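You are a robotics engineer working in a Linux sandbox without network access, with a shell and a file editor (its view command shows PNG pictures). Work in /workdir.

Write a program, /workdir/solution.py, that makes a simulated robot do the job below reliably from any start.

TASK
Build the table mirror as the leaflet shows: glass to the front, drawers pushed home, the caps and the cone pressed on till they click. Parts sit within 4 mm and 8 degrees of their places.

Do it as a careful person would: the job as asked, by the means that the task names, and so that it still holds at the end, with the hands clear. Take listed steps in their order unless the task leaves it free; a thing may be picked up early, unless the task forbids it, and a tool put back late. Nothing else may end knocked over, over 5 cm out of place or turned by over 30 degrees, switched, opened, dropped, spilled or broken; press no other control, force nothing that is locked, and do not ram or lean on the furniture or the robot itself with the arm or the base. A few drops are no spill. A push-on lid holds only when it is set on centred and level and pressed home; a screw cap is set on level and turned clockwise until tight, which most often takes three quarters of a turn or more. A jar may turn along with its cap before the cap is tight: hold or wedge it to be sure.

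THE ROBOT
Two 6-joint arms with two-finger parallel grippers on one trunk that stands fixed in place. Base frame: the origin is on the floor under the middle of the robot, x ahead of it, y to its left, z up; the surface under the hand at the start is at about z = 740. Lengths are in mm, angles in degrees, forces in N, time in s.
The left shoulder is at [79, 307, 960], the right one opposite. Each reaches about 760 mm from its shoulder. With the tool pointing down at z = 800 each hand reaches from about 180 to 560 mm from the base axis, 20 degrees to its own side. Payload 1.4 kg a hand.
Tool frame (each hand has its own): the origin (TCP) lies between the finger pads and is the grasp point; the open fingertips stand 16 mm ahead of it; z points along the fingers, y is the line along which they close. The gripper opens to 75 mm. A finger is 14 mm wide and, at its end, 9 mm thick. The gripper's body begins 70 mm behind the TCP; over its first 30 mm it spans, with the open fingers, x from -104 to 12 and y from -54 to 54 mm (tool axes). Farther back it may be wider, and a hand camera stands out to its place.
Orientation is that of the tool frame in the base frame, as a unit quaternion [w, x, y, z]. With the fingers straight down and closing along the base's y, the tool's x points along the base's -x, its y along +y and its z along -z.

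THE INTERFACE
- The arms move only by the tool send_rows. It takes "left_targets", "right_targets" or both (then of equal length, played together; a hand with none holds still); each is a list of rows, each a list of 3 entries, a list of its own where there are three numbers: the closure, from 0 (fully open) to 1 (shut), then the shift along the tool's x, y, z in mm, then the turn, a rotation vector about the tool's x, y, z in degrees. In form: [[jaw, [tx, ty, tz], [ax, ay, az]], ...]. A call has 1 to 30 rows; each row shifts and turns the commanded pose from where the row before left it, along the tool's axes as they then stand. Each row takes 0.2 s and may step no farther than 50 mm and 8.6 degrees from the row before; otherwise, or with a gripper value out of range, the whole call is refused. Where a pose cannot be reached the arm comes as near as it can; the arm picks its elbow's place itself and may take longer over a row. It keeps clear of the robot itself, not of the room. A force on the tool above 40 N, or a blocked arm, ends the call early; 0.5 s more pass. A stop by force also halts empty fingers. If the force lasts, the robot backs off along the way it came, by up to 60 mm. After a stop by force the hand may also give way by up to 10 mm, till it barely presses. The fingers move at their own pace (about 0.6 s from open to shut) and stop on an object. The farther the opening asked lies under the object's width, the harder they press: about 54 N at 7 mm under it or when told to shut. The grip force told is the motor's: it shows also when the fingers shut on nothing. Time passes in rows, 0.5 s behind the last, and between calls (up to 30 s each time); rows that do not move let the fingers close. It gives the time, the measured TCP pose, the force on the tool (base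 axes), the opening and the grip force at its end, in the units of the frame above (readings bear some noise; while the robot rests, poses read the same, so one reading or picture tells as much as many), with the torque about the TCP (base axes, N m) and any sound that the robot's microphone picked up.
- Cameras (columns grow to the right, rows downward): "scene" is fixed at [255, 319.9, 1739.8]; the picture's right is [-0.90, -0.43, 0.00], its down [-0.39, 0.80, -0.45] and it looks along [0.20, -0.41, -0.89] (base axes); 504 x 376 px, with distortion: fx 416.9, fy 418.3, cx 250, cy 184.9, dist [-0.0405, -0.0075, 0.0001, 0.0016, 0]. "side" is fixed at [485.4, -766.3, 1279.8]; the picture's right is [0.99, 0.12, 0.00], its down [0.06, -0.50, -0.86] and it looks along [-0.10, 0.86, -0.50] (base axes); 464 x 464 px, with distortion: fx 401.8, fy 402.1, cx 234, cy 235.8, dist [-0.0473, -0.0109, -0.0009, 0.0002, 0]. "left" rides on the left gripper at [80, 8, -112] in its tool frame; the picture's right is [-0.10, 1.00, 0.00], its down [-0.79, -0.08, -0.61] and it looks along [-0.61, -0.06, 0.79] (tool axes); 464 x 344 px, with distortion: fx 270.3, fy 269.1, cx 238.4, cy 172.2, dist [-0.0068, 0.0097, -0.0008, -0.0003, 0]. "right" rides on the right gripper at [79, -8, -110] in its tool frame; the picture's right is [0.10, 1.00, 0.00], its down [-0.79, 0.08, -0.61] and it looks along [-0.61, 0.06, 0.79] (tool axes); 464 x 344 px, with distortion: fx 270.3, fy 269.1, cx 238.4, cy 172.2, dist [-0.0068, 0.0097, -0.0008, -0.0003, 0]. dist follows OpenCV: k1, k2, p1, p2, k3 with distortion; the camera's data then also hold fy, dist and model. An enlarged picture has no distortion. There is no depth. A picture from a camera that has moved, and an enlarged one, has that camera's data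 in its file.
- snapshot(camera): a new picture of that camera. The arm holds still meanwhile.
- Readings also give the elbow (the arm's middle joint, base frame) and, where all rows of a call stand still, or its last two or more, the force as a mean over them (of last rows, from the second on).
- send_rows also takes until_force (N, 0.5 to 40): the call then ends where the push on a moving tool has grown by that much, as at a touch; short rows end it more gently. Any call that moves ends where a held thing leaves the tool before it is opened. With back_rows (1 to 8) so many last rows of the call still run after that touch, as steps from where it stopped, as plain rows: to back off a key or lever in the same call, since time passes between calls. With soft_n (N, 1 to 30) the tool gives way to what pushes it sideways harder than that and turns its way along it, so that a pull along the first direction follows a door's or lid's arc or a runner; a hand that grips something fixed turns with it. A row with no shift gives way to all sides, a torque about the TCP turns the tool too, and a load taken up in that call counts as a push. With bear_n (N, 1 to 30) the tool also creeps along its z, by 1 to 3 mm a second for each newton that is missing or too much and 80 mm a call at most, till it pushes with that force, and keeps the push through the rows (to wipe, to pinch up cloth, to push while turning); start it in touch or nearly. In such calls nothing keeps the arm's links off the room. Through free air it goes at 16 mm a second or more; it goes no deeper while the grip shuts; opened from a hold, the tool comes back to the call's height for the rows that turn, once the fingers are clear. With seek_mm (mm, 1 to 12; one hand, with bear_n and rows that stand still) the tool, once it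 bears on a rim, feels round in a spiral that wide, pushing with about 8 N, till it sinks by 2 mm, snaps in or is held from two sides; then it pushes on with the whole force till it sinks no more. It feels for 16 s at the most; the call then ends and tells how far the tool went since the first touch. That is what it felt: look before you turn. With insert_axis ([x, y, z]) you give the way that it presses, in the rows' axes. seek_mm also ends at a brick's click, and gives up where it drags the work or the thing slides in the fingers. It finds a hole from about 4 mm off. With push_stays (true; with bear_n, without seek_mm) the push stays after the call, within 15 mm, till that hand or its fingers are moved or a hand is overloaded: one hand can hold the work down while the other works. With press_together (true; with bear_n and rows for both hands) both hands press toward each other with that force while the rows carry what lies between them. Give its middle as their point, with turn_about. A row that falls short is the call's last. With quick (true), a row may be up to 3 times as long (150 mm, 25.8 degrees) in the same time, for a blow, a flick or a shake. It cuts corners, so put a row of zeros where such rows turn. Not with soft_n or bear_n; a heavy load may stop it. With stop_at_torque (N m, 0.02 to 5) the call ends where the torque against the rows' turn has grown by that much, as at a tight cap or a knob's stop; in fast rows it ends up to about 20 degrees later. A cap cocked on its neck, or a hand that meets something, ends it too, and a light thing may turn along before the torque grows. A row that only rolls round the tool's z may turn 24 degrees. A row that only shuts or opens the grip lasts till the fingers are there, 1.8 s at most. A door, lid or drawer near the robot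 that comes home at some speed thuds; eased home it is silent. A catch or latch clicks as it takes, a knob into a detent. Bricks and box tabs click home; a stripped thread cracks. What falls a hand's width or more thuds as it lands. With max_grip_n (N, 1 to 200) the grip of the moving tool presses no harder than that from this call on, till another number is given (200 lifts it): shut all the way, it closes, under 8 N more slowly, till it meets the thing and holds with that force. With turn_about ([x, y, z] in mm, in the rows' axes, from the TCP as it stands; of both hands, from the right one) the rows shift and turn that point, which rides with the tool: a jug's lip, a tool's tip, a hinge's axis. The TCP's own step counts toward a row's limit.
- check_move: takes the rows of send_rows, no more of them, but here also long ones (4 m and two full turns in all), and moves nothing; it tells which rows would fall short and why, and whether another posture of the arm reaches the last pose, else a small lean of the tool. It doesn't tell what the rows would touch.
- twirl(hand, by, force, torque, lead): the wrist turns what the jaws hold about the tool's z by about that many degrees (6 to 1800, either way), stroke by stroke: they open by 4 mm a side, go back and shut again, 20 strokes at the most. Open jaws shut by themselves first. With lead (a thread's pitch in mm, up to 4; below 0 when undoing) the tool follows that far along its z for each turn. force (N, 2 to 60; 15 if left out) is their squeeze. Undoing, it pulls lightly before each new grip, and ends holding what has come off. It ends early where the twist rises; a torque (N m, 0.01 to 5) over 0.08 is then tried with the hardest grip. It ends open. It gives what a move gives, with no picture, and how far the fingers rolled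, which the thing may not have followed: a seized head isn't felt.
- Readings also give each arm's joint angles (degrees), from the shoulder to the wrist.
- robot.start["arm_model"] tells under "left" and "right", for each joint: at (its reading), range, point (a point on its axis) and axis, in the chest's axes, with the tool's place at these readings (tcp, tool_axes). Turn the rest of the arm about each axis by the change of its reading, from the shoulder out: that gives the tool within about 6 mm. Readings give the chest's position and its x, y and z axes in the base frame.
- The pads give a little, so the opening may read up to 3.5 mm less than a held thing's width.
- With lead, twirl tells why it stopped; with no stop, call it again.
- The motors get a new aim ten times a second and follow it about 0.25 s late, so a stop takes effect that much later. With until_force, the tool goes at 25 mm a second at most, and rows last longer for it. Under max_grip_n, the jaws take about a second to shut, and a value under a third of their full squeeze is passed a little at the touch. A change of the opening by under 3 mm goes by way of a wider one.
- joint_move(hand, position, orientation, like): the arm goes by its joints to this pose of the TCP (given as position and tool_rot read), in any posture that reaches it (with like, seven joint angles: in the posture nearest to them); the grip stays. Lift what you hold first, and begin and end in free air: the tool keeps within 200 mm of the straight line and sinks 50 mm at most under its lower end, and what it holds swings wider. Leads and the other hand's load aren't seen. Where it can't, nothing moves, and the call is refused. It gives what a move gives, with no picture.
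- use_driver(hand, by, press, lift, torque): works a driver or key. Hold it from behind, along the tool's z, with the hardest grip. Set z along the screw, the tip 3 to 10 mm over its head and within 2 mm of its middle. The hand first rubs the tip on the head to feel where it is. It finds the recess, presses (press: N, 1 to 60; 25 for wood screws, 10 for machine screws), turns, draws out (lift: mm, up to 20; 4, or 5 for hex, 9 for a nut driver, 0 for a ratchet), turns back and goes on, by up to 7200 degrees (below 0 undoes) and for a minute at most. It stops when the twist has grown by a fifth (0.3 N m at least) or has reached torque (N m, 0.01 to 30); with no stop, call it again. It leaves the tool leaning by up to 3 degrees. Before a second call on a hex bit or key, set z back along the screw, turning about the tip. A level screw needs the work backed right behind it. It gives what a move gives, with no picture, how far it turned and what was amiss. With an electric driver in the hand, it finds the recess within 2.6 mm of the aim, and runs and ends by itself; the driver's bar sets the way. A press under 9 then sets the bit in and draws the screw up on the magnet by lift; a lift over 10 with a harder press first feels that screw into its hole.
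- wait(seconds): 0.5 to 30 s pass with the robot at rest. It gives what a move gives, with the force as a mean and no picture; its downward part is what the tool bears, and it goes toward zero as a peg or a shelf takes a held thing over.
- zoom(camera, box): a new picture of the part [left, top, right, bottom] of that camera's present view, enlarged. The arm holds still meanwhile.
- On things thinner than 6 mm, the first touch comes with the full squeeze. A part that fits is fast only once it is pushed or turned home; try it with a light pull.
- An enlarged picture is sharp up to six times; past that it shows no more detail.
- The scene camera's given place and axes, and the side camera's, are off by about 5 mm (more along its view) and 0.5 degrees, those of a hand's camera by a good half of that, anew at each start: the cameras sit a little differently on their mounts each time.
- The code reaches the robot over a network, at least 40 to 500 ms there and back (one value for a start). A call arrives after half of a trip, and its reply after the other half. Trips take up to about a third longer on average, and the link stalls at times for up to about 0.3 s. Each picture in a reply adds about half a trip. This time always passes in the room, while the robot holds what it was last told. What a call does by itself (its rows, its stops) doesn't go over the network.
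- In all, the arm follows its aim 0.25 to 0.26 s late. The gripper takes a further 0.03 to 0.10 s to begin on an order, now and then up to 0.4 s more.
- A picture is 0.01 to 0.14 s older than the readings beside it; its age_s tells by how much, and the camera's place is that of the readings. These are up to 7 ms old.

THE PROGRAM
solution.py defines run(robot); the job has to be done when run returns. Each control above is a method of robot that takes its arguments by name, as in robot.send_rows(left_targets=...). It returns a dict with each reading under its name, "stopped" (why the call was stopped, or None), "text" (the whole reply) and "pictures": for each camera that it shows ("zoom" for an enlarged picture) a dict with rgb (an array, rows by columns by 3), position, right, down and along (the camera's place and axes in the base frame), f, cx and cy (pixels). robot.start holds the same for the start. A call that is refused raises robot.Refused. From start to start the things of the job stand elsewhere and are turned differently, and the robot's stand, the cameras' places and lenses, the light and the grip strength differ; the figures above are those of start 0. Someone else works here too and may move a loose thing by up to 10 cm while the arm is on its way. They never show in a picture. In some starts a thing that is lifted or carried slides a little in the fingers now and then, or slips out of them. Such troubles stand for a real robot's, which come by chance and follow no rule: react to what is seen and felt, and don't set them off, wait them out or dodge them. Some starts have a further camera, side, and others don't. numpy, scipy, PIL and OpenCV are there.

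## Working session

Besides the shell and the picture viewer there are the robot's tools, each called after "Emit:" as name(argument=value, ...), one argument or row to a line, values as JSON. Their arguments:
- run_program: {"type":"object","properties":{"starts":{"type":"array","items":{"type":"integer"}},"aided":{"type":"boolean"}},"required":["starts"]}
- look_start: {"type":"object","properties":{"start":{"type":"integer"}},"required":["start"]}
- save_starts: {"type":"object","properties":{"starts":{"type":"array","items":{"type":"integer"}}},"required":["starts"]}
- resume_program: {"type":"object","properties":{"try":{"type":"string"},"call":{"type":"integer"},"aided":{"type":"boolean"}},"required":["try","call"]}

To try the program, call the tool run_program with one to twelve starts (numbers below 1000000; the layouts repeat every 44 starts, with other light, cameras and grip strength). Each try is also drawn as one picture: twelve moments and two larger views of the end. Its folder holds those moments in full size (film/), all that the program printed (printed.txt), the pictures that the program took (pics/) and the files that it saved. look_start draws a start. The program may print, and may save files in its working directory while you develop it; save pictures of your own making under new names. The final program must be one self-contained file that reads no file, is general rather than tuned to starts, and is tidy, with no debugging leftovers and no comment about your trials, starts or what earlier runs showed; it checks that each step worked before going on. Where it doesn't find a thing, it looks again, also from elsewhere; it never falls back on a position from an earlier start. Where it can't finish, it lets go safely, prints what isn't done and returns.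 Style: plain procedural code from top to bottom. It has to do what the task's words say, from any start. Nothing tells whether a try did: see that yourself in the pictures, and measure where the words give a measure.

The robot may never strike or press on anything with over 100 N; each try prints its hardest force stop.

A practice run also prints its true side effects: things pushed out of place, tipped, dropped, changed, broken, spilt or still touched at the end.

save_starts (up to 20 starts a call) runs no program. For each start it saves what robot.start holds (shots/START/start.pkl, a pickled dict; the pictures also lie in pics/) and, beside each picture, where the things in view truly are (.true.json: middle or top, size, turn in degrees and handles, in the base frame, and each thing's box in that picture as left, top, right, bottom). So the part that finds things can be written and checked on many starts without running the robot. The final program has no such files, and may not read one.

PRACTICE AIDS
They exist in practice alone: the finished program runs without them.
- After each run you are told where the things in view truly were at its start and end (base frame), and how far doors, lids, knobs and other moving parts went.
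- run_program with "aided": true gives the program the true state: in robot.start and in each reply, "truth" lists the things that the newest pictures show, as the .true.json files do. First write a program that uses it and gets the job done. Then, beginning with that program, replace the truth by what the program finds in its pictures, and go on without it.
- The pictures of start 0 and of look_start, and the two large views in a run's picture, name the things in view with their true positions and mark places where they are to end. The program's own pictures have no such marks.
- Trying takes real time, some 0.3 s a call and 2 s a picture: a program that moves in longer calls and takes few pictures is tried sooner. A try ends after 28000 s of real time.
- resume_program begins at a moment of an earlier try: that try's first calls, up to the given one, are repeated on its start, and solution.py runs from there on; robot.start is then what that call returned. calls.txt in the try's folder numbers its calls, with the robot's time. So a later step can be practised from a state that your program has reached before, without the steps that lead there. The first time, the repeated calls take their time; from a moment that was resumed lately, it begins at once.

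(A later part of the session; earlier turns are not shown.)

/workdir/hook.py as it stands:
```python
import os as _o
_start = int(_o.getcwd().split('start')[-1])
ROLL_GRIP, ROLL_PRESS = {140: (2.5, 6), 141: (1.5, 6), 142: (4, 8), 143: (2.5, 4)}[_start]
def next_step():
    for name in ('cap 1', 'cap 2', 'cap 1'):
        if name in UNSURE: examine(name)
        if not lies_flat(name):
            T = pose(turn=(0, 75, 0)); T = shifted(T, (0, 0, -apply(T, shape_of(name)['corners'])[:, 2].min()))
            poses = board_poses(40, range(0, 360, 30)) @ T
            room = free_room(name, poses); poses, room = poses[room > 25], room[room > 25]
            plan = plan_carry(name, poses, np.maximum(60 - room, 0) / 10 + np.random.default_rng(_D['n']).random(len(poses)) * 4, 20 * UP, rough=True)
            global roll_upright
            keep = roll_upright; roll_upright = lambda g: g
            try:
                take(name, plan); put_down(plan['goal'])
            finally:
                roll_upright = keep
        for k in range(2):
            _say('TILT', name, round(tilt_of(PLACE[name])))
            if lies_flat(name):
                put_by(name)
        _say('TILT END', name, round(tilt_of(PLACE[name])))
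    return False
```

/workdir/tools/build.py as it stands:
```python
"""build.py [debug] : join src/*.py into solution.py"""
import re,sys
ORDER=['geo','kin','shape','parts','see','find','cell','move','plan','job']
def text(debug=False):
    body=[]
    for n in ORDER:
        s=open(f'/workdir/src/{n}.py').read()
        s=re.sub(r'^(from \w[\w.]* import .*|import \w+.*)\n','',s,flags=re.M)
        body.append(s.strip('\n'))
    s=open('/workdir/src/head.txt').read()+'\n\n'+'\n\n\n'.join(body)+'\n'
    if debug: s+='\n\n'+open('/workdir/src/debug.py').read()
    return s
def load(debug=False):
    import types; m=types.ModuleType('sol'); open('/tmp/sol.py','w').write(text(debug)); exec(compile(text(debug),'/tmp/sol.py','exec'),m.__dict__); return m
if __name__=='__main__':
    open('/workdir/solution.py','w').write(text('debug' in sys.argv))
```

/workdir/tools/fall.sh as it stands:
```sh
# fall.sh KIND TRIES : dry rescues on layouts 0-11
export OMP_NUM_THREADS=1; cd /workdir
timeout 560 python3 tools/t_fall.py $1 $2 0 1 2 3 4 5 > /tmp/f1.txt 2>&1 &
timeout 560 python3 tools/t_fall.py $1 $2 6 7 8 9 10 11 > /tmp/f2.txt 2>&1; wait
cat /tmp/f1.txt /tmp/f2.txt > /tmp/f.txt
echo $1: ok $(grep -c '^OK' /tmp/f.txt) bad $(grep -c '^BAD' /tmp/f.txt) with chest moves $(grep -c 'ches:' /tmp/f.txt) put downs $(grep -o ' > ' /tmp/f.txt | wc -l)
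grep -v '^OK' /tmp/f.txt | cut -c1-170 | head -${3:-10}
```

```bash
cd /workdir; sh tools/fall.sh cap 3 12; head -8 /tmp/f.txt | cut -c1-220
```

```text
cap: ok 24 bad 12 with chest moves 0 put downs 108
BAD 0 1 [69. 24.] [cap 2 cannot be put by] [cap 2 cannot be put by] [cap 2 cannot be put by] [cap 2 cannot be put by] [cap 2 cannot be put by] [cap 2 cannot be put by] 18
BAD 1 0 [146.  63.] [cap 1 cannot be put by] [cap 1 cannot be put by] [cap 1 cannot be put by] [cap 1 cannot be put by] [cap 1 cannot be put by] [cap 1 cannot be put by] 
BAD 2 0 [134. -43.] [cap 1 cannot be put by] [cap 1 cannot be put by] [cap 1 cannot be put by] [cap 1 cannot be put by] [cap 1 cannot be put by] [cap 1 cannot be put by] 
BAD 2 2 [137.  49.] [cap 1 cannot be put by] [cap 1 cannot be put by] [cap 1 cannot be put by] [cap 1 cannot be put by] [cap 1 cannot be put by] [cap 1 cannot be put by] 
BAD 4 0 [  34. -190.] cap :Lp-8c16 > cap :Lp16c14 > cap :Lp16c14 > cap :Lp16c14 > cap :Lp16c14 > [e brought to its place] cap :Lp16c15 > cap :Lp16c15 > cap :Lp16c15 > cap
BAD 5 1 [-70. 167.] [cap 2 cannot be put by] [cap 2 cannot be put by] [cap 2 cannot be put by] [cap 2 cannot be put by] [cap 2 cannot be put by] [cap 2 cannot be put by] 
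BAD 7 1 [162. -25.] [cap 2 cannot be put by] [cap 2 cannot be put by] [cap 2 cannot be put by] [cap 2 cannot be put by] [cap 2 cannot be put by] [cap 2 cannot be put by] 
BAD 8 0 [111. -13.] [cap 1 cannot be put by] [cap 1 cannot be put by] [cap 1 cannot be put by] [cap 1 cannot be put by] [cap 1 cannot be put by] [cap 1 cannot be put by] 
BAD 8 2 [130.  62.] [cap 1 cannot be put by] [cap 1 cannot be put by] [cap 1 cannot be put by] [cap 1 cannot be put by] [cap 1 cannot be put by] [cap 1 cannot be put by] 
BAD 10 0 [126. -59.] cap :Rp-16c19 > cap :Lp16c15 > cap :Lp8c14 > cap :Lp8c14 > cap :Lp8c14 > [e brought to its place] cap :Lp-8c16 > cap :Lp-8c16 > cap :Lp-8c16 > cap :L
BAD 11 0 [35. 13.] [cap 1 cannot be put by] [cap 1 cannot be put by] [cap 1 cannot be put by] [cap 1 cannot be put by] [cap 1 cannot be put by] [cap 1 cannot be put by] 1
BAD 11 2 [22.  8.] [cap 1 cannot be put by] [cap 1 cannot be put by] [cap 1 cannot be put by] [cap 1 cannot be put by] [cap 1 cannot be put by] [cap 1 cannot be put by] 2
OK  0 0 [ 132. -107.] cap :Rp8c18 > cap :Lp0c14 > cap :Lp-32c4 > cap :Rp22c1 13s
BAD 0 1 [69. 24.] [cap 2 cannot be put by] [cap 2 cannot be put by] [cap 2 cannot be put by] [cap 2 cannot be put by] [cap 2 cannot be put by] [cap 2 cannot be put by] 18s
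OK  0 2 [ 145. -120.] cap :Rp-16c15 > cap :Lp-32c5 > cap :Rp22c0 12s
BAD 1 0 [146.  63.] [cap 1 cannot be put by] [cap 1 cannot be put by] [cap 1 cannot be put by] [cap 1 cannot be put by] [cap 1 cannot be put by] [cap 1 cannot be put by] 30s
OK  1 1 [-76. -15.] cap :Rp-32c15 > cap :Lp8c14 > cap :Lp40c13 > cap :Lp30c1 25s
OK  1 2 [ 44. -12.] cap :Lp-32c14 > cap :Lp22c1 7s
BAD 2 0 [134. -43.] [cap 1 cannot be put by] [cap 1 cannot be put by] [cap 1 cannot be put by] [cap 1 cannot be put by] [cap 1 cannot be put by] [cap 1 cannot be put by] 11s
OK  2 1 [-129.   24.] cap :Lp48c21 > cap :Rp-32c7 > cap :Lp30c1 5s
```

```bash
cd /workdir; ls; grep -n "cap" src/parts.py src/plan.py | cut -c1-170; cat tools/t_plan.py; pgrep -af python | head
```

```text
hook.py
pics
runs
shots
solution.py
src
start0
tools
v
src/parts.py:97:        cap=make_shape([(turned([(13.2, 0), (13.4, 12), (11.4, 17.5), (8.3, 20.2), (2, 22)]), 'white')],
src/parts.py:115:ROUND = ('dish', 'cone', 'cap')
src/parts.py:119:         'cap': [pose(at + (CHEST_TOP + POST_HEIGHT - CAP_DEPTH,)) for at in SOCKETS],
src/parts.py:126:           'cone': ('yellow', 22, 18), 'cap': ('white', 24, 13), 'post': ('gold', 50, 10), 'mirror': ('rose', 120, 10)}
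src/parts.py:129:          'cone': [(103.5, 0, 0)], 'cap': [(113, 0, 0), (140, 0, 0), (180, 0, 0)], 'mirror': [(90, 0, 0), (-90, 0, 0)],
src/plan.py:8:DEPTH = {'drawer': DRAWER_LENGTH - DRAWER_OUT, 'cone': 7.2, 'dish': 4.0, 'post': 22.0, 'mirror': FORK_DEPTH, 'cap': CAP_DEPTH}
src/plan.py:40:    tips, width = {'dish': (6.5, 44.2), 'cone': (3.5, 23.8), 'cap': (2.0, 26.6)}[kind]
src/plan.py:49:SPANS = {'dish': ([(0, 0, 9)], circle(44, 0)), 'cone': ([(0, 0, 5)], circle(23.7, 0)), 'cap': ([(0, 0, 8)], circle(26.5, 0)),
src/plan.py:89:    leans = np.array({'mirror': (0, 5, 9, 12, 15), 'cone': (0, -10, 10), 'cap': (0, -10, 10)}.get(kind_of(name), (0,)))
src/plan.py:341:RIGHTS_ITSELF = {'drawer': 42, 'dish': 45, 'cone': 24, 'cap': 30}     # the tilt from which a part falls back on its foot
src/plan.py:347:    tilt, flank, goals, costs = tilt_of(now), 112 if kind_of(name) == 'cap' else 100, [], []
"""dry run of the job on true layouts, with a perfect arm and perfect looks"""
import sys; sys.path.insert(0,'/workdir/tools')
import build, time, numpy as np
from dv import full_truth
m=build.load()
Q={}; GAP={}; OUT=[]; N=[0]
def begin(s):
    for st in (m.JOB,m.ARM,m.HELD,m.SEATED,m.PLACE,m.DOUBT,m.DONE,m.UNSURE): st.clear()
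    m.PLACE.update(full_truth(s)); m.note_elbow_room(); m.JOB.update(heard='',troubles=0,casts={},drops={},tight=[])
    for n in m.PLACE: m.DOUBT[n]=m.spread(1,1,1,1,1,1)
    for h,y in (('left',8),('right',-8)):
        M=m.pose((80,y,-112),(0,-37.6,0))@m.pose(turn=(0,0,90))
        m.ARM[h]={'x':np.zeros(24),'mount':M,'gap':75,'tuned':True,'lens':{'K':np.array([[270,0,238],[0,270,172],[0,0,1.]]),'size':np.array([464,344])}}
        Q[h]=m.forward(h,m.PARKED); GAP[h]=75
m.begin=begin
m.read_pose=lambda h:Q[h]
m.read_gap=lambda h:GAP[h]
W=[0]
def command(control,**kw):
    N[0]+=1
    for h in m.SIDE:
        for jaw,t,r in kw.get(h+'_targets',[]):
            assert np.linalg.norm(t)<=50 and np.linalg.norm(r)<=8.6,(t,r)
            Q[h]=Q[h]@m.pose(t,r); GAP[h]=W[0] if jaw==1 else 75*(1-jaw)
            if m.margin_of(m.inverse(h,Q[h]))<-1: OUT.append('LIM')
    m.JOB['heard']+=' snap'
    return {'stopped':None,'text':''}
m.command=command
def look(*a,**k): N[0]+=2; return 'found'
m.look=look; m.check_fork=lambda *a:None; m.look_across=lambda *a:None
m.measure=lambda name,seat,play:(seat,0.8,True)
m.survey=lambda:[m.park(h) for h in m.SIDE]
_take=m.take
def take(name,plan,*a):
    W[0]=plan['way']['width']
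    OUT.append(f"{name[:4]}:{plan['hand'][0].upper()}p{plan['way']['pitch']}"+(f"l{m.tilt_of(plan['turn']):.0f}" if name=='mirror' else '')+f"c{plan['cost']:.0f}")
    _take(name,plan,*a)
m.take=take
_pd=m.put_down
def put_down(goal):
    OUT.append('>'+(f'@({goal[0,3]:.0f},{goal[1,3]:.0f},{m.yaw_of(goal):.0f})' if m.HELD['name']=='chest' else ''))
    _pd(goal)
m.put_down=put_down
_pp=m.plan_push
def plan_push(name):
    h,G=_pp(name); OUT.append(f'/{h[0]}{G[:3,2].round(1).tolist()[:2]}'.replace(' ','').replace('0.','.')); return h,G
m.plan_push=plan_push
_w=m.watch
def watch(T):
    _w(T)
    h=m.OTHER[m.HELD['hand']]
    if np.abs(m.read_joints(h)-m.PARKED).max()<4: OUT.append('NOWATCH')
m.watch=watch
m.examine=lambda n:m.UNSURE.discard(n)
m.print=lambda *a:OUT.append('['+' '.join(map(str,a))+']')
if __name__=='__main__':
  for s in map(int,sys.argv[1:]):
    OUT.clear(); t=time.time(); N[0]=0
    m.run(s)
    print(s,' '.join(OUT),f'{time.time()-t:.0f}s n{N[0]}',flush=True)
```

```bash
cd /workdir; mv hook.py v/hook_039.py; python3 tools/build.py debug; export OMP_NUM_THREADS=1; (timeout 280 python3 tools/t_plan.py 0 3 9 > /tmp/p1.txt 2>&1 &) ; timeout 280 python3 tools/t_plan.py 12 15 22 > /tmp/p2.txt 2>&1; sleep 20; cat /tmp/p1.txt /tmp/p2.txt | cut -c1-330; ls hook.py; rm -rf v/src_040; cp -r src v/src_040; df -h /workdir | tail -1
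```

```text
0 dish:Lp12c2 > ches:Rp12c5 >@(448,-86,-129) purp:Lp30c1 /l[.3,.4] gree:Lp30c0 /r[-.6,.2] pink:Lp30c2 /r[-.6,.2] cone:Rp12c0 dish:Lp22c0 post:Rp24c0 post:Rp24c0 mirr:Rp15l5c2 cap :Rp37c1 cap :Rp22c0 [The mirror is built.] 20s n435
3 dish:Lp37c3 > ches:Lp36c14 >@(463,2,-92) pink:Lp24c2 /r[-.3,.4] gree:Lp15c2 > gree:Lp30c1 /r[-.6,.2] purp:Lp15c0 > purp:Rp24c1 /l[.6,.2] cone:Rp12c0 dish:Lp12c0 post:Lp36c1 post:Rp24c0 mirr:Rp45l0c0 cap :Rp22c0 cap :Lp22c0 [The mirror is built.] 16s n475
9 dish:Lp12c6 > ches:Lp12c11 >@(485,-1,-91) pink:Lp15c2 > pink:Lp30c0 /r[-.3,.4] gree:Lp18c4 /r[-.6,.2] purp:Lp18c3 /r[-.3,.4] cone:Rp12c0 dish:Lp12c0 post:Lp48c1 post:Rp24c0 mirr:Rp45l0c1 cap :Rp22c1 cap :Lp30c1 [The mirror is built.] 14s n452
12 ches:Rp24c11 >@(475,-96,-100) pink:Lp30c0 /r[-.3,.2] gree:Lp30c1 /r[-.6,.2] purp:Lp30c0 /l[.3,.4] cone:Rp12c0 dish:Lp30c1 post:Rp24c0 post:Rp24c0 mirr:Rp30l15c7 cap :Rp37c1 cap :Rp30c1 [The mirror is built.] 16s n419
15 dish:Lp12c0 > ches:Lp24c5 >@(496,86,-89) pink:Lp30c0 /r[-.3,.4] purp:Lp24c2 /r[-.6,.2] gree:Lp24c1 /r[-.5,.4] cone:Lp22c1 dish:Lp12c0 post:Lp24c1 post:Rp36c1 mirr:Rp56l0c1 cap :Lp30c1 cap :Lp22c1 [The mirror is built.] 17s n429
22 dish:Lp12c1 > ches:Rp12c29 >@(394,-101,-90) pink:Lp12c9 /r[-.3,.0] purp:Rp0c9 > purp:Rp12c7 /l[.3,.0] gree:Lp-12c7 > gree:Lp12c7 /r[-.3,.0] cone:Rp12c1 dish:Lp12c0 post:Rp24c0 post:Rp24c0 mirr:Rp30l0c0 cap :Rp-5c1 cap :Rp12c1 [The mirror is built.] 26s n484
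/dev/vda        252G   14G   68G  17% /ls: cannot access 'hook.py': No such file or directory
```

Emit:
run_program(
  starts=[97,100,101,103,106,107,110,114],
  aided=false,
)

```text
start 97: the program ran to its end; ended at 801 s after 541 calls; force stops 0; side effects: none; picture: runs/040_start97/film.png
truly, at the start (base frame, mm): cream drawer chest middle [351.0, -9.0, 785.0], turned 177.0 degrees; green mini drawer middle [344.0, 250.0, 765.0], turned -91.0 degrees; pink mini drawer middle [494.0, 224.0, 765.0], turned 88.0 degrees; purple mini drawer middle [343.0, 160.0, 765.0], turned -91.0 degrees; gold mirror post middle [422.0, -171.0, 805.0], turned -91.0 degrees; gold mirror post middle [421.0, -251.0, 805.0], turned -91.0 degrees; round pink mirror middle [511.0, -212.0, 812.0], turned -91.0 degrees; blue earring dish middle [528.0, 140.0, 756.0], turned -14.0 degrees; white post cap middle [336.0, -152.0, 759.0], turned -158.0 degrees; white post cap middle [321.0, -205.0, 759.0], turned -91.0 degrees; yellow ring cone middle [321.0, -265.0, 773.0], turned -91.0 degrees; wooden parts stand middle [466.0, -211.0, 781.0], turned -91.0 degrees; green felt board middle [413.0, -6.0, 744.0], turned -91.0 degrees; folded lilac t-shirt middle [469.0, -534.0, 769.0], turned -89.0 degrees; folded lilac t-shirt middle [486.0, -529.0, 749.0], turned -91.0 degrees
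truly, at the end (base frame, mm): cream drawer chest middle [487.0, -16.0, 785.0], turned -91.0 degrees; green mini drawer middle [480.0, 48.0, 777.0], turned -90.0 degrees; pink mini drawer middle [480.0, -16.0, 777.0], turned -91.0 degrees; purple mini drawer middle [477.0, -80.0, 777.0], turned -92.0 degrees; gold mirror post middle [512.0, -90.0, 853.0], turned -91.0 degrees; gold mirror post middle [514.0, 58.0, 853.0], turned -91.0 degrees; round pink mirror middle [513.0, -16.0, 885.0], turned -91.0 degrees; blue earring dish middle [468.0, 24.0, 808.0], turned -75.0 degrees; white post cap middle [512.0, -90.0, 910.0], turned -114.0 degrees; white post cap middle [514.0, 58.0, 910.0], turned -62.0 degrees; yellow ring cone middle [464.0, -66.0, 825.0], turned -168.0 degrees; folded lilac t-shirt middle [469.0, -534.0, 769.0], turned -89.0 degrees; wooden parts stand middle [466.0, -211.0, 781.0], turned -91.0 degrees; folded lilac t-shirt middle [486.0, -529.0, 749.0], turned -91.0 degrees; white washing basket middle [525.0, 440.0, 785.0], turned -180.0 degrees
The mirror is built.

start 100: the program ran to its end; ended at 962 s after 475 calls; force stops 0; side effects: none; picture: runs/040_start100/film.png
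truly, at the start (base frame, mm): cream drawer chest middle [469.0, -79.0, 785.0], turned 39.0 degrees; green mini drawer middle [463.0, 165.0, 765.0], turned -90.0 degrees; pink mini drawer middle [610.0, 165.0, 765.0], turned -90.0 degrees; purple mini drawer middle [463.0, 75.0, 765.0], turned -90.0 degrees; gold mirror post middle [545.0, -255.0, 805.0], turned -90.0 degrees; gold mirror post middle [545.0, -335.0, 805.0], turned -90.0 degrees; round pink mirror middle [635.0, -295.0, 812.0], turned -90.0 degrees; blue earring dish middle [578.0, 62.0, 756.0], turned 85.0 degrees; white post cap middle [445.0, -230.0, 759.0], turned -90.0 degrees; white post cap middle [445.0, -290.0, 759.0], turned -90.0 degrees; yellow ring cone middle [445.0, -350.0, 773.0], turned -90.0 degrees; wooden parts stand middle [590.0, -295.0, 781.0], turned -90.0 degrees; white washing basket middle [625.0, 390.0, 785.0], turned 180.0 degrees; green felt board middle [535.0, -90.0, 744.0], turned -90.0 degrees; lilac t-shirt middle [648.0, 398.0, 788.0]
truly, at the end (base frame, mm): cream drawer chest middle [467.0, -95.0, 785.0], turned -90.0 degrees; green mini drawer middle [459.0, -30.0, 777.0], turned -89.0 degrees; pink mini drawer middle [458.0, -94.0, 777.0], turned -90.0 degrees; purple mini drawer middle [460.0, -158.0, 777.0], turned -90.0 degrees; gold mirror post middle [493.0, -168.0, 853.0], turned -90.0 degrees; gold mirror post middle [492.0, -20.0, 853.0], turned 90.0 degrees; round pink mirror middle [493.0, -95.0, 885.0], turned -90.0 degrees; blue earring dish middle [447.0, -55.0, 808.0], turned 115.0 degrees; white post cap middle [493.0, -168.0, 910.0], turned 76.0 degrees; white post cap middle [492.0, -20.0, 910.0], turned -14.0 degrees; yellow ring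 cone middle [445.0, -145.0, 825.0], turned -165.0 degrees
The mirror is built.

start 101: the program ran to its end; ended at 843 s after 527 calls; force stops 0; side effects: none; picture: runs/040_start101/film.png
truly, at the start (base frame, mm): cream drawer chest middle [347.0, 1.0, 785.0], turned 7.0 degrees; green mini drawer middle [309.0, 281.0, 765.0], turned -92.0 degrees; pink mini drawer middle [453.0, 287.0, 765.0], turned 145.0 degrees; purple mini drawer middle [306.0, 191.0, 765.0], turned -92.0 degrees; gold mirror post middle [378.0, -141.0, 805.0], turned -92.0 degrees; gold mirror post middle [375.0, -221.0, 805.0], turned -92.0 degrees; round pink mirror middle [467.0, -184.0, 812.0], turned -92.0 degrees; blue earring dish middle [531.0, 130.0, 755.0], turned -111.0 degrees; white post cap middle [264.0, -114.0, 759.0], turned -109.0 degrees; white post cap middle [277.0, -173.0, 759.0], turned -92.0 degrees; yellow ring cone middle [275.0, -233.0, 773.0], turned -92.0 degrees; wooden parts stand middle [422.0, -182.0, 781.0], turned -92.0 degrees; green felt board middle [373.0, 24.0, 744.0], turned -92.0 degrees; folded lilac t-shirt middle [419.0, -484.0, 769.0], turned -89.0 degrees; folded lilac t-shirt middle [436.0, -479.0, 749.0], turned -91.0 degrees; table mirror leaflet middle [707.0, -68.0, 873.0], turned -83.0 degrees
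truly, at the end (base frame, mm): cream drawer chest middle [396.0, 5.0, 785.0], turned -152.0 degrees; green mini drawer middle [449.0, 43.0, 777.0], turned -152.0 degrees; pink mini drawer middle [393.0, 12.0, 777.0], turned -150.0 degrees; purple mini drawer middle [338.0, -19.0, 777.0], turned -151.0 degrees; gold mirror post middle [344.0, -53.0, 853.0], turned -152.0 degrees; gold mirror post middle [474.0, 18.0, 853.0], turned -152.0 degrees; round pink mirror middle [408.0, -18.0, 885.0], turned -151.0 degrees; blue earring dish middle [423.0, 41.0, 808.0], turned 175.0 degrees; white post cap middle [344.0, -53.0, 910.0], turned -169.0 degrees; white post cap middle [473.0, 18.0, 910.0], turned -138.0 degrees; yellow ring cone middle [342.0, 1.0, 825.0], turned -78.0 degrees; folded lilac t-shirt middle [419.0, -484.0, 769.0], turned -89.0 degrees; folded lilac t-shirt middle [436.0, -479.0, 749.0], turned -91.0 degrees; wooden parts stand middle [422.0, -183.0, 781.0], turned -92.0 degrees; white washing basket middle [475.0, 490.0, 785.0], turned -180.0 degrees; lilac t-shirt middle [497.0, 498.0, 788.0]
The mirror is built.

start 103: the program ran to its end; ended at 694 s after 447 calls; force stops 0; side effects: none; picture: runs/040_start103/film.png
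truly, at the start (base frame, mm): cream drawer chest middle [498.0, 68.0, 785.0], turned 163.0 degrees; green mini drawer middle [359.0, 333.0, 765.0], turned -89.0 degrees; pink mini drawer middle [506.0, 336.0, 765.0], turned -89.0 degrees; purple mini drawer middle [360.0, 243.0, 765.0], turned -89.0 degrees; gold mirror post middle [449.0, -86.0, 805.0], turned -89.0 degrees; gold mirror post middle [451.0, -166.0, 805.0], turned -89.0 degrees; round pink mirror middle [540.0, -124.0, 812.0], turned -89.0 degrees; blue earring dish middle [538.0, 233.0, 756.0], turned 159.0 degrees; white post cap middle [349.0, -63.0, 759.0], turned -89.0 degrees; white post cap middle [350.0, -123.0, 759.0], turned -89.0 degrees; yellow ring cone middle [351.0, -183.0, 773.0], turned -89.0 degrees; green felt board middle [436.0, 79.0, 744.0], turned -89.0 degrees; wooden parts stand middle [495.0, -125.0, 781.0], turned -89.0 degrees; folded lilac t-shirt middle [469.0, -434.0, 769.0], turned -89.0 degrees; folded lilac t-shirt middle [486.0, -429.0, 749.0], turned -91.0 degrees
truly, at the end (base frame, mm): cream drawer chest middle [473.0, 75.0, 785.0], turned -89.0 degrees; green mini drawer middle [465.0, 139.0, 777.0], turned -88.0 degrees; pink mini drawer middle [466.0, 75.0, 777.0], turned -88.0 degrees; purple mini drawer middle [468.0, 10.0, 777.0], turned -89.0 degrees; gold mirror post middle [497.0, 149.0, 853.0], turned -89.0 degrees; gold mirror post middle [501.0, 1.0, 853.0], turned -89.0 degrees; round pink mirror middle [499.0, 76.0, 885.0], turned -89.0 degrees; blue earring dish middle [453.0, 114.0, 808.0], turned 130.0 degrees; white post cap middle [501.0, 1.0, 910.0], turned -58.0 degrees; white post cap middle [497.0, 149.0, 910.0], turned -162.0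 degrees; yellow ring cone middle [452.0, 24.0, 825.0], turned -148.0 degrees; folded lilac t-shirt middle [469.0, -434.0, 769.0], turned -89.0 degrees; folded lilac t-shirt middle [486.0, -429.0, 749.0], turned -91.0 degrees
The mirror is built.

start 106: the program ran to its end; ended at 786 s after 491 calls; force stops 0; side effects: none; picture: runs/040_start106/film.png
truly, at the start (base frame, mm): cream drawer chest middle [428.0, -80.0, 785.0], turned -54.0 degrees; green mini drawer middle [393.0, 172.0, 765.0], turned -89.0 degrees; pink mini drawer middle [545.0, 190.0, 765.0], turned -96.0 degrees; purple mini drawer middle [393.0, 82.0, 765.0], turned -89.0 degrees; gold mirror post middle [479.0, -247.0, 805.0], turned -89.0 degrees; gold mirror post middle [480.0, -327.0, 805.0], turned -89.0 degrees; round pink mirror middle [569.0, -286.0, 812.0], turned -89.0 degrees; blue earring dish middle [612.0, -47.0, 756.0], turned -14.0 degrees; white post cap middle [379.0, -223.0, 759.0], turned -89.0 degrees; white post cap middle [379.0, -283.0, 759.0], turned -89.0 degrees; yellow ring cone middle [380.0, -343.0, 773.0], turned -89.0 degrees; white washing basket middle [575.0, 390.0, 785.0], turned -180.0 degrees; lilac t-shirt middle [597.0, 398.0, 788.0]; wooden parts stand middle [524.0, -286.0, 781.0], turned -89.0 degrees; green felt board middle [467.0, -82.0, 744.0], turned -89.0 degrees
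truly, at the end (base frame, mm): cream drawer chest middle [468.0, -87.0, 785.0], turned -89.0 degrees; green mini drawer middle [460.0, -23.0, 777.0], turned -88.0 degrees; pink mini drawer middle [462.0, -87.0, 777.0], turned -89.0 degrees; purple mini drawer middle [462.0, -152.0, 777.0], turned -88.0 degrees; gold mirror post middle [495.0, -161.0, 853.0], turned 91.0 degrees; gold mirror post middle [493.0, -13.0, 853.0], turned -89.0 degrees; round pink mirror middle [494.0, -87.0, 885.0], turned -89.0 degrees; blue earring dish middle [450.0, -48.0, 808.0], turned 17.0 degrees; white post cap middle [495.0, -161.0, 910.0], turned -59.0 degrees; white post cap middle [493.0, -13.0, 910.0], turned -14.0 degrees; yellow ring cone middle [447.0, -138.0, 825.0], turned -164.0 degrees
Trouble: the chest has left the fingers
Trouble: the left hand has no free way
The mirror is built.

start 107: the program ran to its end; ended at 882 s after 547 calls; force stops 0; side effects: none; picture: runs/040_start107/film.png
truly, at the start (base frame, mm): cream drawer chest middle [345.0, 7.0, 785.0], turned 39.0 degrees; green mini drawer middle [313.0, 265.0, 765.0], turned -90.0 degrees; pink mini drawer middle [479.0, 276.0, 765.0], turned 99.0 degrees; purple mini drawer middle [313.0, 175.0, 765.0], turned -90.0 degrees; gold mirror post middle [395.0, -155.0, 805.0], turned -90.0 degrees; gold mirror post middle [395.0, -235.0, 805.0], turned -90.0 degrees; round pink mirror middle [485.0, -195.0, 812.0], turned -90.0 degrees; blue earring dish middle [515.0, 186.0, 756.0], turned -113.0 degrees; white post cap middle [295.0, -130.0, 759.0], turned -90.0 degrees; white post cap middle [295.0, -190.0, 759.0], turned -90.0 degrees; yellow ring cone middle [309.0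, -241.0, 773.0], turned -55.0 degrees; green felt board middle [385.0, 10.0, 744.0], turned -90.0 degrees; folded lilac t-shirt middle [419.0, -484.0, 769.0], turned -89.0 degrees; folded lilac t-shirt middle [436.0, -479.0, 749.0], turned -91.0 degrees; wooden parts stand middle [440.0, -195.0, 781.0], turned -90.0 degrees
truly, at the end (base frame, mm): cream drawer chest middle [471.0, 16.0, 785.0], turned -90.0 degrees; green mini drawer middle [461.0, 80.0, 777.0], turned -90.0 degrees; pink mini drawer middle [464.0, 15.0, 777.0], turned -91.0 degrees; purple mini drawer middle [463.0, -48.0, 777.0], turned -91.0 degrees; gold mirror post middle [497.0, 89.0, 853.0], turned -90.0 degrees; gold mirror post middle [496.0, -59.0, 854.0], turned -90.0 degrees; round pink mirror middle [497.0, 16.0, 885.0], turned -90.0 degrees; blue earring dish middle [451.0, 56.0, 808.0], turned -9.0 degrees; white post cap middle [496.0, -59.0, 910.0], turned -75.0 degrees; white post cap middle [497.0, 89.0, 910.0], turned -45.0 degrees; yellow ring cone middle [448.0, -34.0, 825.0], turned -146.0 degrees; folded lilac t-shirt middle [419.0, -484.0, 769.0], turned -89.0 degrees; folded lilac t-shirt middle [436.0, -479.0, 749.0], turned -91.0 degrees; white washing basket middle [475.0, 490.0, 785.0], turned -180.0 degrees; wooden parts stand middle [440.0, -195.0, 781.0], turned -90.0 degrees; lilac t-shirt middle [497.0, 498.0, 788.0]
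Trouble: the dish has left the fingers
The mirror is built.

start 110: the program ran to its end; ended at 1155 s after 691 calls; force stops 0; side effects: none; picture: runs/040_start110/film.png
truly, at the start (base frame, mm): cream drawer chest middle [394.0, -105.0, 785.0], turned 171.0 degrees; green mini drawer middle [263.0, 148.0, 765.0], turned -90.0 degrees; pink mini drawer middle [410.0, 148.0, 765.0], turned -90.0 degrees; purple mini drawer middle [263.0, 58.0, 765.0], turned -90.0 degrees; gold mirror post middle [344.0, -272.0, 805.0], turned -90.0 degrees; gold mirror post middle [344.0, -352.0, 805.0], turned -90.0 degrees; round pink mirror middle [434.0, -312.0, 812.0], turned -90.0 degrees; blue earring dish middle [394.0, 33.0, 756.0], turned 135.0 degrees; white post cap middle [244.0, -247.0, 759.0], turned -90.0 degrees; white post cap middle [244.0, -307.0, 759.0], turned -90.0 degrees; yellow ring cone middle [244.0, -367.0, 773.0], turned -90.0 degrees; wooden parts stand middle [389.0, -312.0, 781.0], turned -90.0 degrees; green felt board middle [334.0, -107.0, 744.0], turned -90.0 degrees; folded lilac t-shirt middle [369.0, -634.0, 769.0], turned -89.0 degrees; folded lilac t-shirt middle [386.0, -629.0, 749.0], turned -91.0 degrees; table mirror leaflet middle [637.0, -64.0, 873.0], turned -97.0 degrees
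truly, at the end (base frame, mm): cream drawer chest middle [410.0, -92.0, 785.0], turned -81.0 degrees; green mini drawer middle [393.0, -30.0, 777.0], turned -81.0 degrees; pink mini drawer middle [403.0, -93.0, 777.0], turned -81.0 degrees; purple mini drawer middle [412.0, -158.0, 777.0], turned -81.0 degrees; gold mirror post middle [447.0, -161.0, 853.0], turned -81.0 degrees; gold mirror post middle [424.0, -15.0, 853.0], turned 99.0 degrees; round pink mirror middle [435.0, -89.0, 885.0], turned -81.0 degrees; blue earring dish middle [384.0, -57.0, 808.0], turned -4.0 degrees; white post cap middle [447.0, -162.0, 910.0], turned -171.0 degrees; white post cap middle [424.0, -15.0, 910.0], turned 54.0 degrees; yellow ring cone middle [396.0, -145.0, 825.0], turned 8.0 degrees; wooden parts stand middle [389.0, -312.0, 781.0], turned -90.0 degrees; white washing basket middle [425.0, 340.0, 785.0], turned 180.0 degrees; lilac t-shirt middle [448.0, 348.0, 788.0]; green felt board middle [334.0, -107.0, 744.0], turned -90.0 degrees; folded lilac t-shirt middle [369.0, -634.0, 769.0], turned -89.0 degrees
Trouble: the green drawer cannot be brought to its place
Trouble: the green drawer cannot be brought to its place
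Trouble: the green drawer has left the fingers
The mirror is built.

start 114: the program ran to its end; ended at 924 s after 465 calls; force stops 0; side effects: none; picture: runs/040_start114/film.png
truly, at the start (base frame, mm): cream drawer chest middle [597.0, 89.0, 785.0], turned -99.0 degrees; green mini drawer middle [421.0, 326.0, 765.0], turned -91.0 degrees; pink mini drawer middle [581.0, 339.0, 765.0], turned 70.0 degrees; purple mini drawer middle [419.0, 236.0, 765.0], turned -91.0 degrees; gold mirror post middle [494.0, -96.0, 805.0], turned -91.0 degrees; gold mirror post middle [493.0, -176.0, 805.0], turned -91.0 degrees; round pink mirror middle [583.0, -138.0, 812.0], turned -91.0 degrees; blue earring dish middle [432.0, 135.0, 756.0], turned 64.0 degrees; white post cap middle [411.0, -59.0, 759.0], turned -63.0 degrees; white post cap middle [393.0, -129.0, 759.0], turned -91.0 degrees; yellow ring cone middle [392.0, -189.0, 773.0], turned -91.0 degrees; green felt board middle [488.0, 69.0, 744.0], turned -91.0 degrees; folded lilac t-shirt middle [519.0, -434.0, 769.0], turned -89.0 degrees; folded lilac t-shirt middle [536.0, -429.0, 749.0], turned -91.0 degrees; wooden parts stand middle [538.0, -137.0, 781.0], turned -91.0 degrees
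truly, at the end (base frame, mm): cream drawer chest middle [451.0, 73.0, 785.0], turned -141.0 degrees; green mini drawer middle [496.0, 119.0, 777.0], turned -140.0 degrees; pink mini drawer middle [446.0, 78.0, 777.0], turned -140.0 degrees; purple mini drawer middle [396.0, 38.0, 777.0], turned -142.0 degrees; gold mirror post middle [524.0, 99.0, 853.0], turned -141.0 degrees; gold mirror post middle [409.0, 6.0, 853.0], turned -142.0 degrees; round pink mirror middle [467.0, 52.0, 885.0], turned -141.0 degrees; blue earring dish middle [470.0, 113.0, 808.0], turned 13.0 degrees; white post cap middle [409.0, 6.0, 910.0], turned 35.0 degrees; white post cap middle [524.0, 99.0, 910.0], turned -82.0 degrees; yellow ring cone middle [398.0, 59.0, 825.0], turned -68.0 degrees; folded lilac t-shirt middle [519.0, -434.0, 769.0], turned -89.0 degrees; folded lilac t-shirt middle [536.0, -429.0, 749.0], turned -91.0 degrees
The mirror is built.
```

```bash
cd /workdir; ls runs/040_start107; cat tools/brief.sh; sh tools/brief.sh runs/040_start106 | head -60 | cut -c1-200
```

```text
calls.txt
dbg
debug.txt
film
film.png
pics
printed.txt
replies.pkl
solution.py
states.pkl
#!/bin/sh
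# brief.sh RUNDIR : main events
grep -E "TAKE|TROUBLE|STUCK|WENT_IN|MEASURE|END|Error|MUCH|PUSH_HOME" runs/$1/debug.txt | sed 's/  */ /g; s/\[ /[/g; s/ \]/]/g; s/ t=[0-9]*$//; s/ inchest \[[^]]*\]//; s/ True / /; s/(\([0-9.]*\),[0-9.]*,\([0-9]*\))/(\2)/; s/ est .*//; s/ drawer//' | grep -v "${2:-XXX}" | cut -c1-130grep: runs/runs/040_start106/debug.txt: No such file or directory
```

```bash
cd /workdir; for s in 97 100 101 103 106 107 110 114; do echo == $s; grep -c STUCK runs/040_start$s/debug.txt; grep -E "TROUBLE|CRASH|END t" runs/040_start$s/debug.txt | cut -c1-160; done; grep -n "green drawer" runs/040_start107/debug.txt | cut -c1-220 | tail -20
```

```text
== 97
2
[541] END t=743 cpu=125
== 100
1
[475] END t=762 cpu=113
== 101
0
[527] END t=749 cpu=122
== 103
1
[447] END t=630 cpu=105
== 106
0
[41] TROUBLE the chest has left the fingers
[249] TROUBLE the left hand has no free way
[491] END t=700 cpu=117
== 107
1
[303] TROUBLE the dish has left the fingers
[547] END t=770 cpu=130
== 110
2
[94] TROUBLE the green drawer cannot be brought to its place
[145] TROUBLE the green drawer cannot be brought to its place
[258] TROUBLE the green drawer has left the fingers
[691] END t=1024 cpu=216
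== 114
0
[465] END t=729 cpu=110
307:[211]    green drawer moved [-0.1 -0.4  0.6  0.1 -0.2  0. ] inchest [-172.9 -175.1   -0.4] r[ 0.2 -0.  60.3]
308:[211] TAKE green drawer left pitch 30 w 58 cost 0.2 t=297
310:[214] LOOK l green drawer found fix [ 0.6 -1.4  0. ] m 608/816 0.59(0.66,0.86,169) 0.58(0.65,0.85,172) 0.47(0.54,0.83,152)
311:[214]    green drawer moved [-0.   0.   0.  -0.3  0.2  0.1] inchest [-172.7 -175.1   -0.1] r[-0.2 -0.2 60.4]
313:[216] LOOK l green drawer found fix [-0.8  0.3  0.1] m 246/327
314:[216]    green drawer moved [ 0.2  0.1 -0.   0.1 -0.   0.1] inchest [-172.8 -174.9   -0.2] r[-0.1 -0.2 60.5]
325:[223]    held green drawer slid [-0.2 -0.3  0.1  0.1  0.9 -0.1] inchest [ -66.5 -154.6   60.9] r[-1.3  0.1  0.2]
332:[227]    held green drawer slid [ 0.4  0.1 -0.7  0.  -0.8 -0. ] inchest [ -64.  -153.3   16.2] r[ 0.7 -0.2 -0.3]
333:[228] ACROSS r 0.77(0.79,0.97,528) 0.80(0.87,0.87,160) held green drawer by [-0.6  0.8  0.4  0.1  0.   0.2] inchest [ -64.2 -152.4   16.3] r[ 0.8 -0.2 -0.1]
339:[232]    held green drawer slid [ 0.8 -0.2 -0.3  0.1  0.1  0.1] inchest [ -62.1 -146.4   14.8] r[-0.   0.1 -0.2]
340:[233] ACROSS r 0.77(0.79,0.95,529) 0.73(0.82,0.84,164) held green drawer by [-0.6  0.9  0.2  0.2  0.1  0.3] inchest [ -62.1 -145.4   14.6] r[0.1 0.2 0.1]
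346:[237]    held green drawer slid [ 0.7 -0.  -0.5  0.1  0.2  0.2] inchest [ -63.3 -145.6   16.3] r[ 0.   0.2 -0.2]
347:[238] ACROSS r 0.78(0.80,0.97,516) 0.77(0.87,0.83,163) held green drawer by [-0.5  0.9  0.3  0.2 -0.   0.2] inchest [ -63.4 -144.6   16.2] r[0.2 0.2 0. ]
353:[242]    held green drawer slid [ 0.7 -0.1 -0.4  0.1  0.2  0.1] inchest [ -65.  -147.    14.7] r[-0.4 -0.2 -0.7]
354:[243] ACROSS r 0.78(0.80,0.96,533) 0.81(0.90,0.86,163) held green drawer by [-0.5  1.   0.1  0.1 -0.1  0.3] inchest [ -64.9 -145.9   14.6] r[-0.2 -0.3 -0.4]
363:[247] WENT_IN green drawer []
370:[252] MEASURE green drawer True 0.70(0.84,0.76,516) off [  0.6 -44.6   0.8] inchest [-63.4 -90.5  12.5] r[0.6 0.1 0. ]
371:[252] PUSH_HOME green drawer t=349
390:[265] MEASURE green drawer True 0.67(0.81,0.76,64) off [-0.2 -1.9 -0. ] inchest [-64.3 -47.9  12.1] r[ 0.  -0.  -0.1]
831:[544] MEASURE green drawer True 0.57(0.72,0.70,32) off [-0.  -1.5  0. ] inchest [-64.  -47.5  12.1] r[-0.  0. -0.]
```

```bash
cd /workdir; sed -n 371,392p runs/040_start107/debug.txt | cut -c1-200; echo; for s in 97 100 101 103 106 107 110 114; do grep -E "MEASURE .* drawer" runs/040_start$s/debug.txt | tail -3 | sed 's/.*MEASURE \([a-z]*\).*off \(\[[^]]*\]\).*/\1 \2/' | tr '\n' ' '; echo; done; echo; grep -n -B14 -A3 "TROUBLE the left hand has no free way" runs/040_start106/debug.txt | cut -c1-220
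```

```text
[252] PUSH_HOME green drawer t=349
[253]   l 17 d[-231.7  238.   200.5]  p[152.2 363.5 997.8] F[ 0.  -0.7 -1.6] gap 68.0 
[254]   r 13 d[ -42.5  227.  -184.1]  p[334.3  73.7 807.5] F[0.9 0.1 0.7] gap 0.0 
[255] LOOK r chest found fix [-0.3 -0.3 -1.5] m 361/430 0.73(0.82,0.85,315)
[255]    chest moved [ 0.5 -0.2  0.   0.   0.  -0.1] est [471.8  17.9 785. ] y-90.0 t0.0
[256]   r 4 d[  8.2  -0.1 -20.8]  p[341.6  73.4 786.9] F[-0.6 -1.2  0.6] gap 0.0 
[257]   r 2 d[ 7.7  0.3 -0.3]  p[350.7  74.1 786.5] F[-1.2 -0.3  0.2] gap 0.0 
[258]   r 1 d[-1.4 -0.4  0.2]  p[350.3  73.9 786.3] F[-0.9  0.7 -0.2] gap 0.0 
[259]   r 8 d[21.8  0.7  0. ]  p[370.6  74.5 786.7] F[-2.6 -2.   0.7] gap 0.0 
[259]    lag [-0.1  1.5 -0.3]
[260]   r 6 d[15.6  0.1 -0.1]  p[386.3  75.7 786.9] F[-1.1 -1.   0.1] gap 0.0 
[260]    lag [ 0.9  1.4 -0.7]
[261]   r 6 d[15.6  0.1 -0.1]  p[402.1  75.5 786.1] F[-1.3 -1.9  0.2] gap 0.0 
[261]    lag [ 0.6  1.3 -0.1]
[262]   r 7 d[-22.5  -0.2  22.3]  p[379.3  74.8 806.4] F[-0.3 -0.2 -0.1] gap 0.0 
[262] INSPECT t=360
[263]   r 19 d[-39.4 -59.4 110.3]  p[387.6  12.7 926. ] F[2.1 1.6 0.5] gap 75.1 
[265] LOOK r chest found fix [-1.3  2.4 -0. ] m 1189/1496 0.59(0.71,0.77,421)
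[265]    chest moved [ 0.   0.5  0.   0.   0.  -0.3] est [471.8  18.5 785. ] y-90.4 t0.0
[265] MEASURE green drawer True 0.67(0.81,0.76,64) off [-0.2 -1.9 -0. ] inchest [-64.3 -47.9  12.1] r[ 0.  -0.  -0.1]
[265] NEXT_STEP t=364
[265] BRING cone t=364

green [ 0.3  0.3 -0. ] pink [-0.2  1.6  0. ] purple [-0.4  0.1 -0. ] 
green [-0.   0.5  0. ] pink [-0.3 -1.   0. ] purple [-0.2  0.4 -0. ] 
green [-0.3  0.8  0. ] pink [0.4 1.3 0. ] purple [-0.3  2.3 -0. ] 
green [-0.3  1.2  0. ] pink [0.2 1.3 0. ] purple [-0.1  1.7  0. ] 
green [ 0.2  0.3 -0. ] pink [-0.1  0.8  0. ] purple [ 0.3 -0.   0. ] 
green [-0.  -1.5  0. ] pink [0.1 1.3 0. ] purple [-0.2  1.3 -0. ] 
green [0.  0.7 0. ] pink [-0.1  0.9  0. ] purple [ 0.3 -0.7  0. ] 
green [ 0.2  0.3 -0. ] pink [0.3 0.6 0. ] purple [-0.1  0.7 -0. ] 

361-[241]   r 6 d[-9.  -0.1 48.4]  p[ 436.2 -144.1  864.5] F[ 0.5 -0.1 -0.9] gap 33.7 
362-[241] INSPECT right t=350
363-[243] LOOK r chest found fix [ 0.  -0.7 -0.4] m 1016/1313 0.61(0.74,0.74,504)
364-[243]    chest moved [-0.5  0.5  0.   0.   0.   0.2] est [467.2 -83.6 785. ] y-89.2 t0.0
365-[243] MEASURE cone True 0.68(0.88,0.66,196) off [0.  0.1 0.2] inchest [ 50.  -21.6  52.5] r[ 0.2  0.2 90. ]
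366-[243] NEXT_STEP t=352
367-[243] BRING dish t=352
368-[243] TAKE dish left pitch 22 w 44.2 cost 0.6 t=353
369-[244]   r 17 d[-327.9 -113.8  151.3]  p[ 155.1 -364.4  998. ] F[-0.3  0.4 -0.4] gap 33.7 
370-[245]   l 30 d[162.7 -73.6  17.6]  p[379.9 -91.7 977.9] F[-1.6  1.4 -0.3] gap 64.0 
371-[246]   l 30 d[201.9  34.  -44. ]  p[579.3 -32.7 913.7] F[ 3.2 -2.6  0.1] gap 64.0 
372-[247]   l 5 d[  1.   -2.8 -95.8]  p[580.6 -38.9 825.7] F[-1.  -0.6  1.2] gap 64.0 
373-[249] LOOK l dish found fix [-1.  -1.  -0.2] m 601/735 0.61(0.76,0.73,72)
374-[249]    dish moved MUCH [ 1.6 -2.2  0.6  9.6 16.1  0.1] inchest [-35.3 147.8  -1.6] r[ 0.2 -0.3 89.5]
375:[249] TROUBLE the left hand has no free way
376-[249] RECOVER t=363
377-[250]   r 0 d0 {'seconds': 1.0} p[ 155.3 -364.6  998.2] F[ 0.8 -0.5 -0.9] gap 33.7 
378-[251]   l 10 d[-0.4  2.2 90.1]  p[581.1 -35.7 910.8] F[ 0.6  1.  -1.3] gap 64.0 
```

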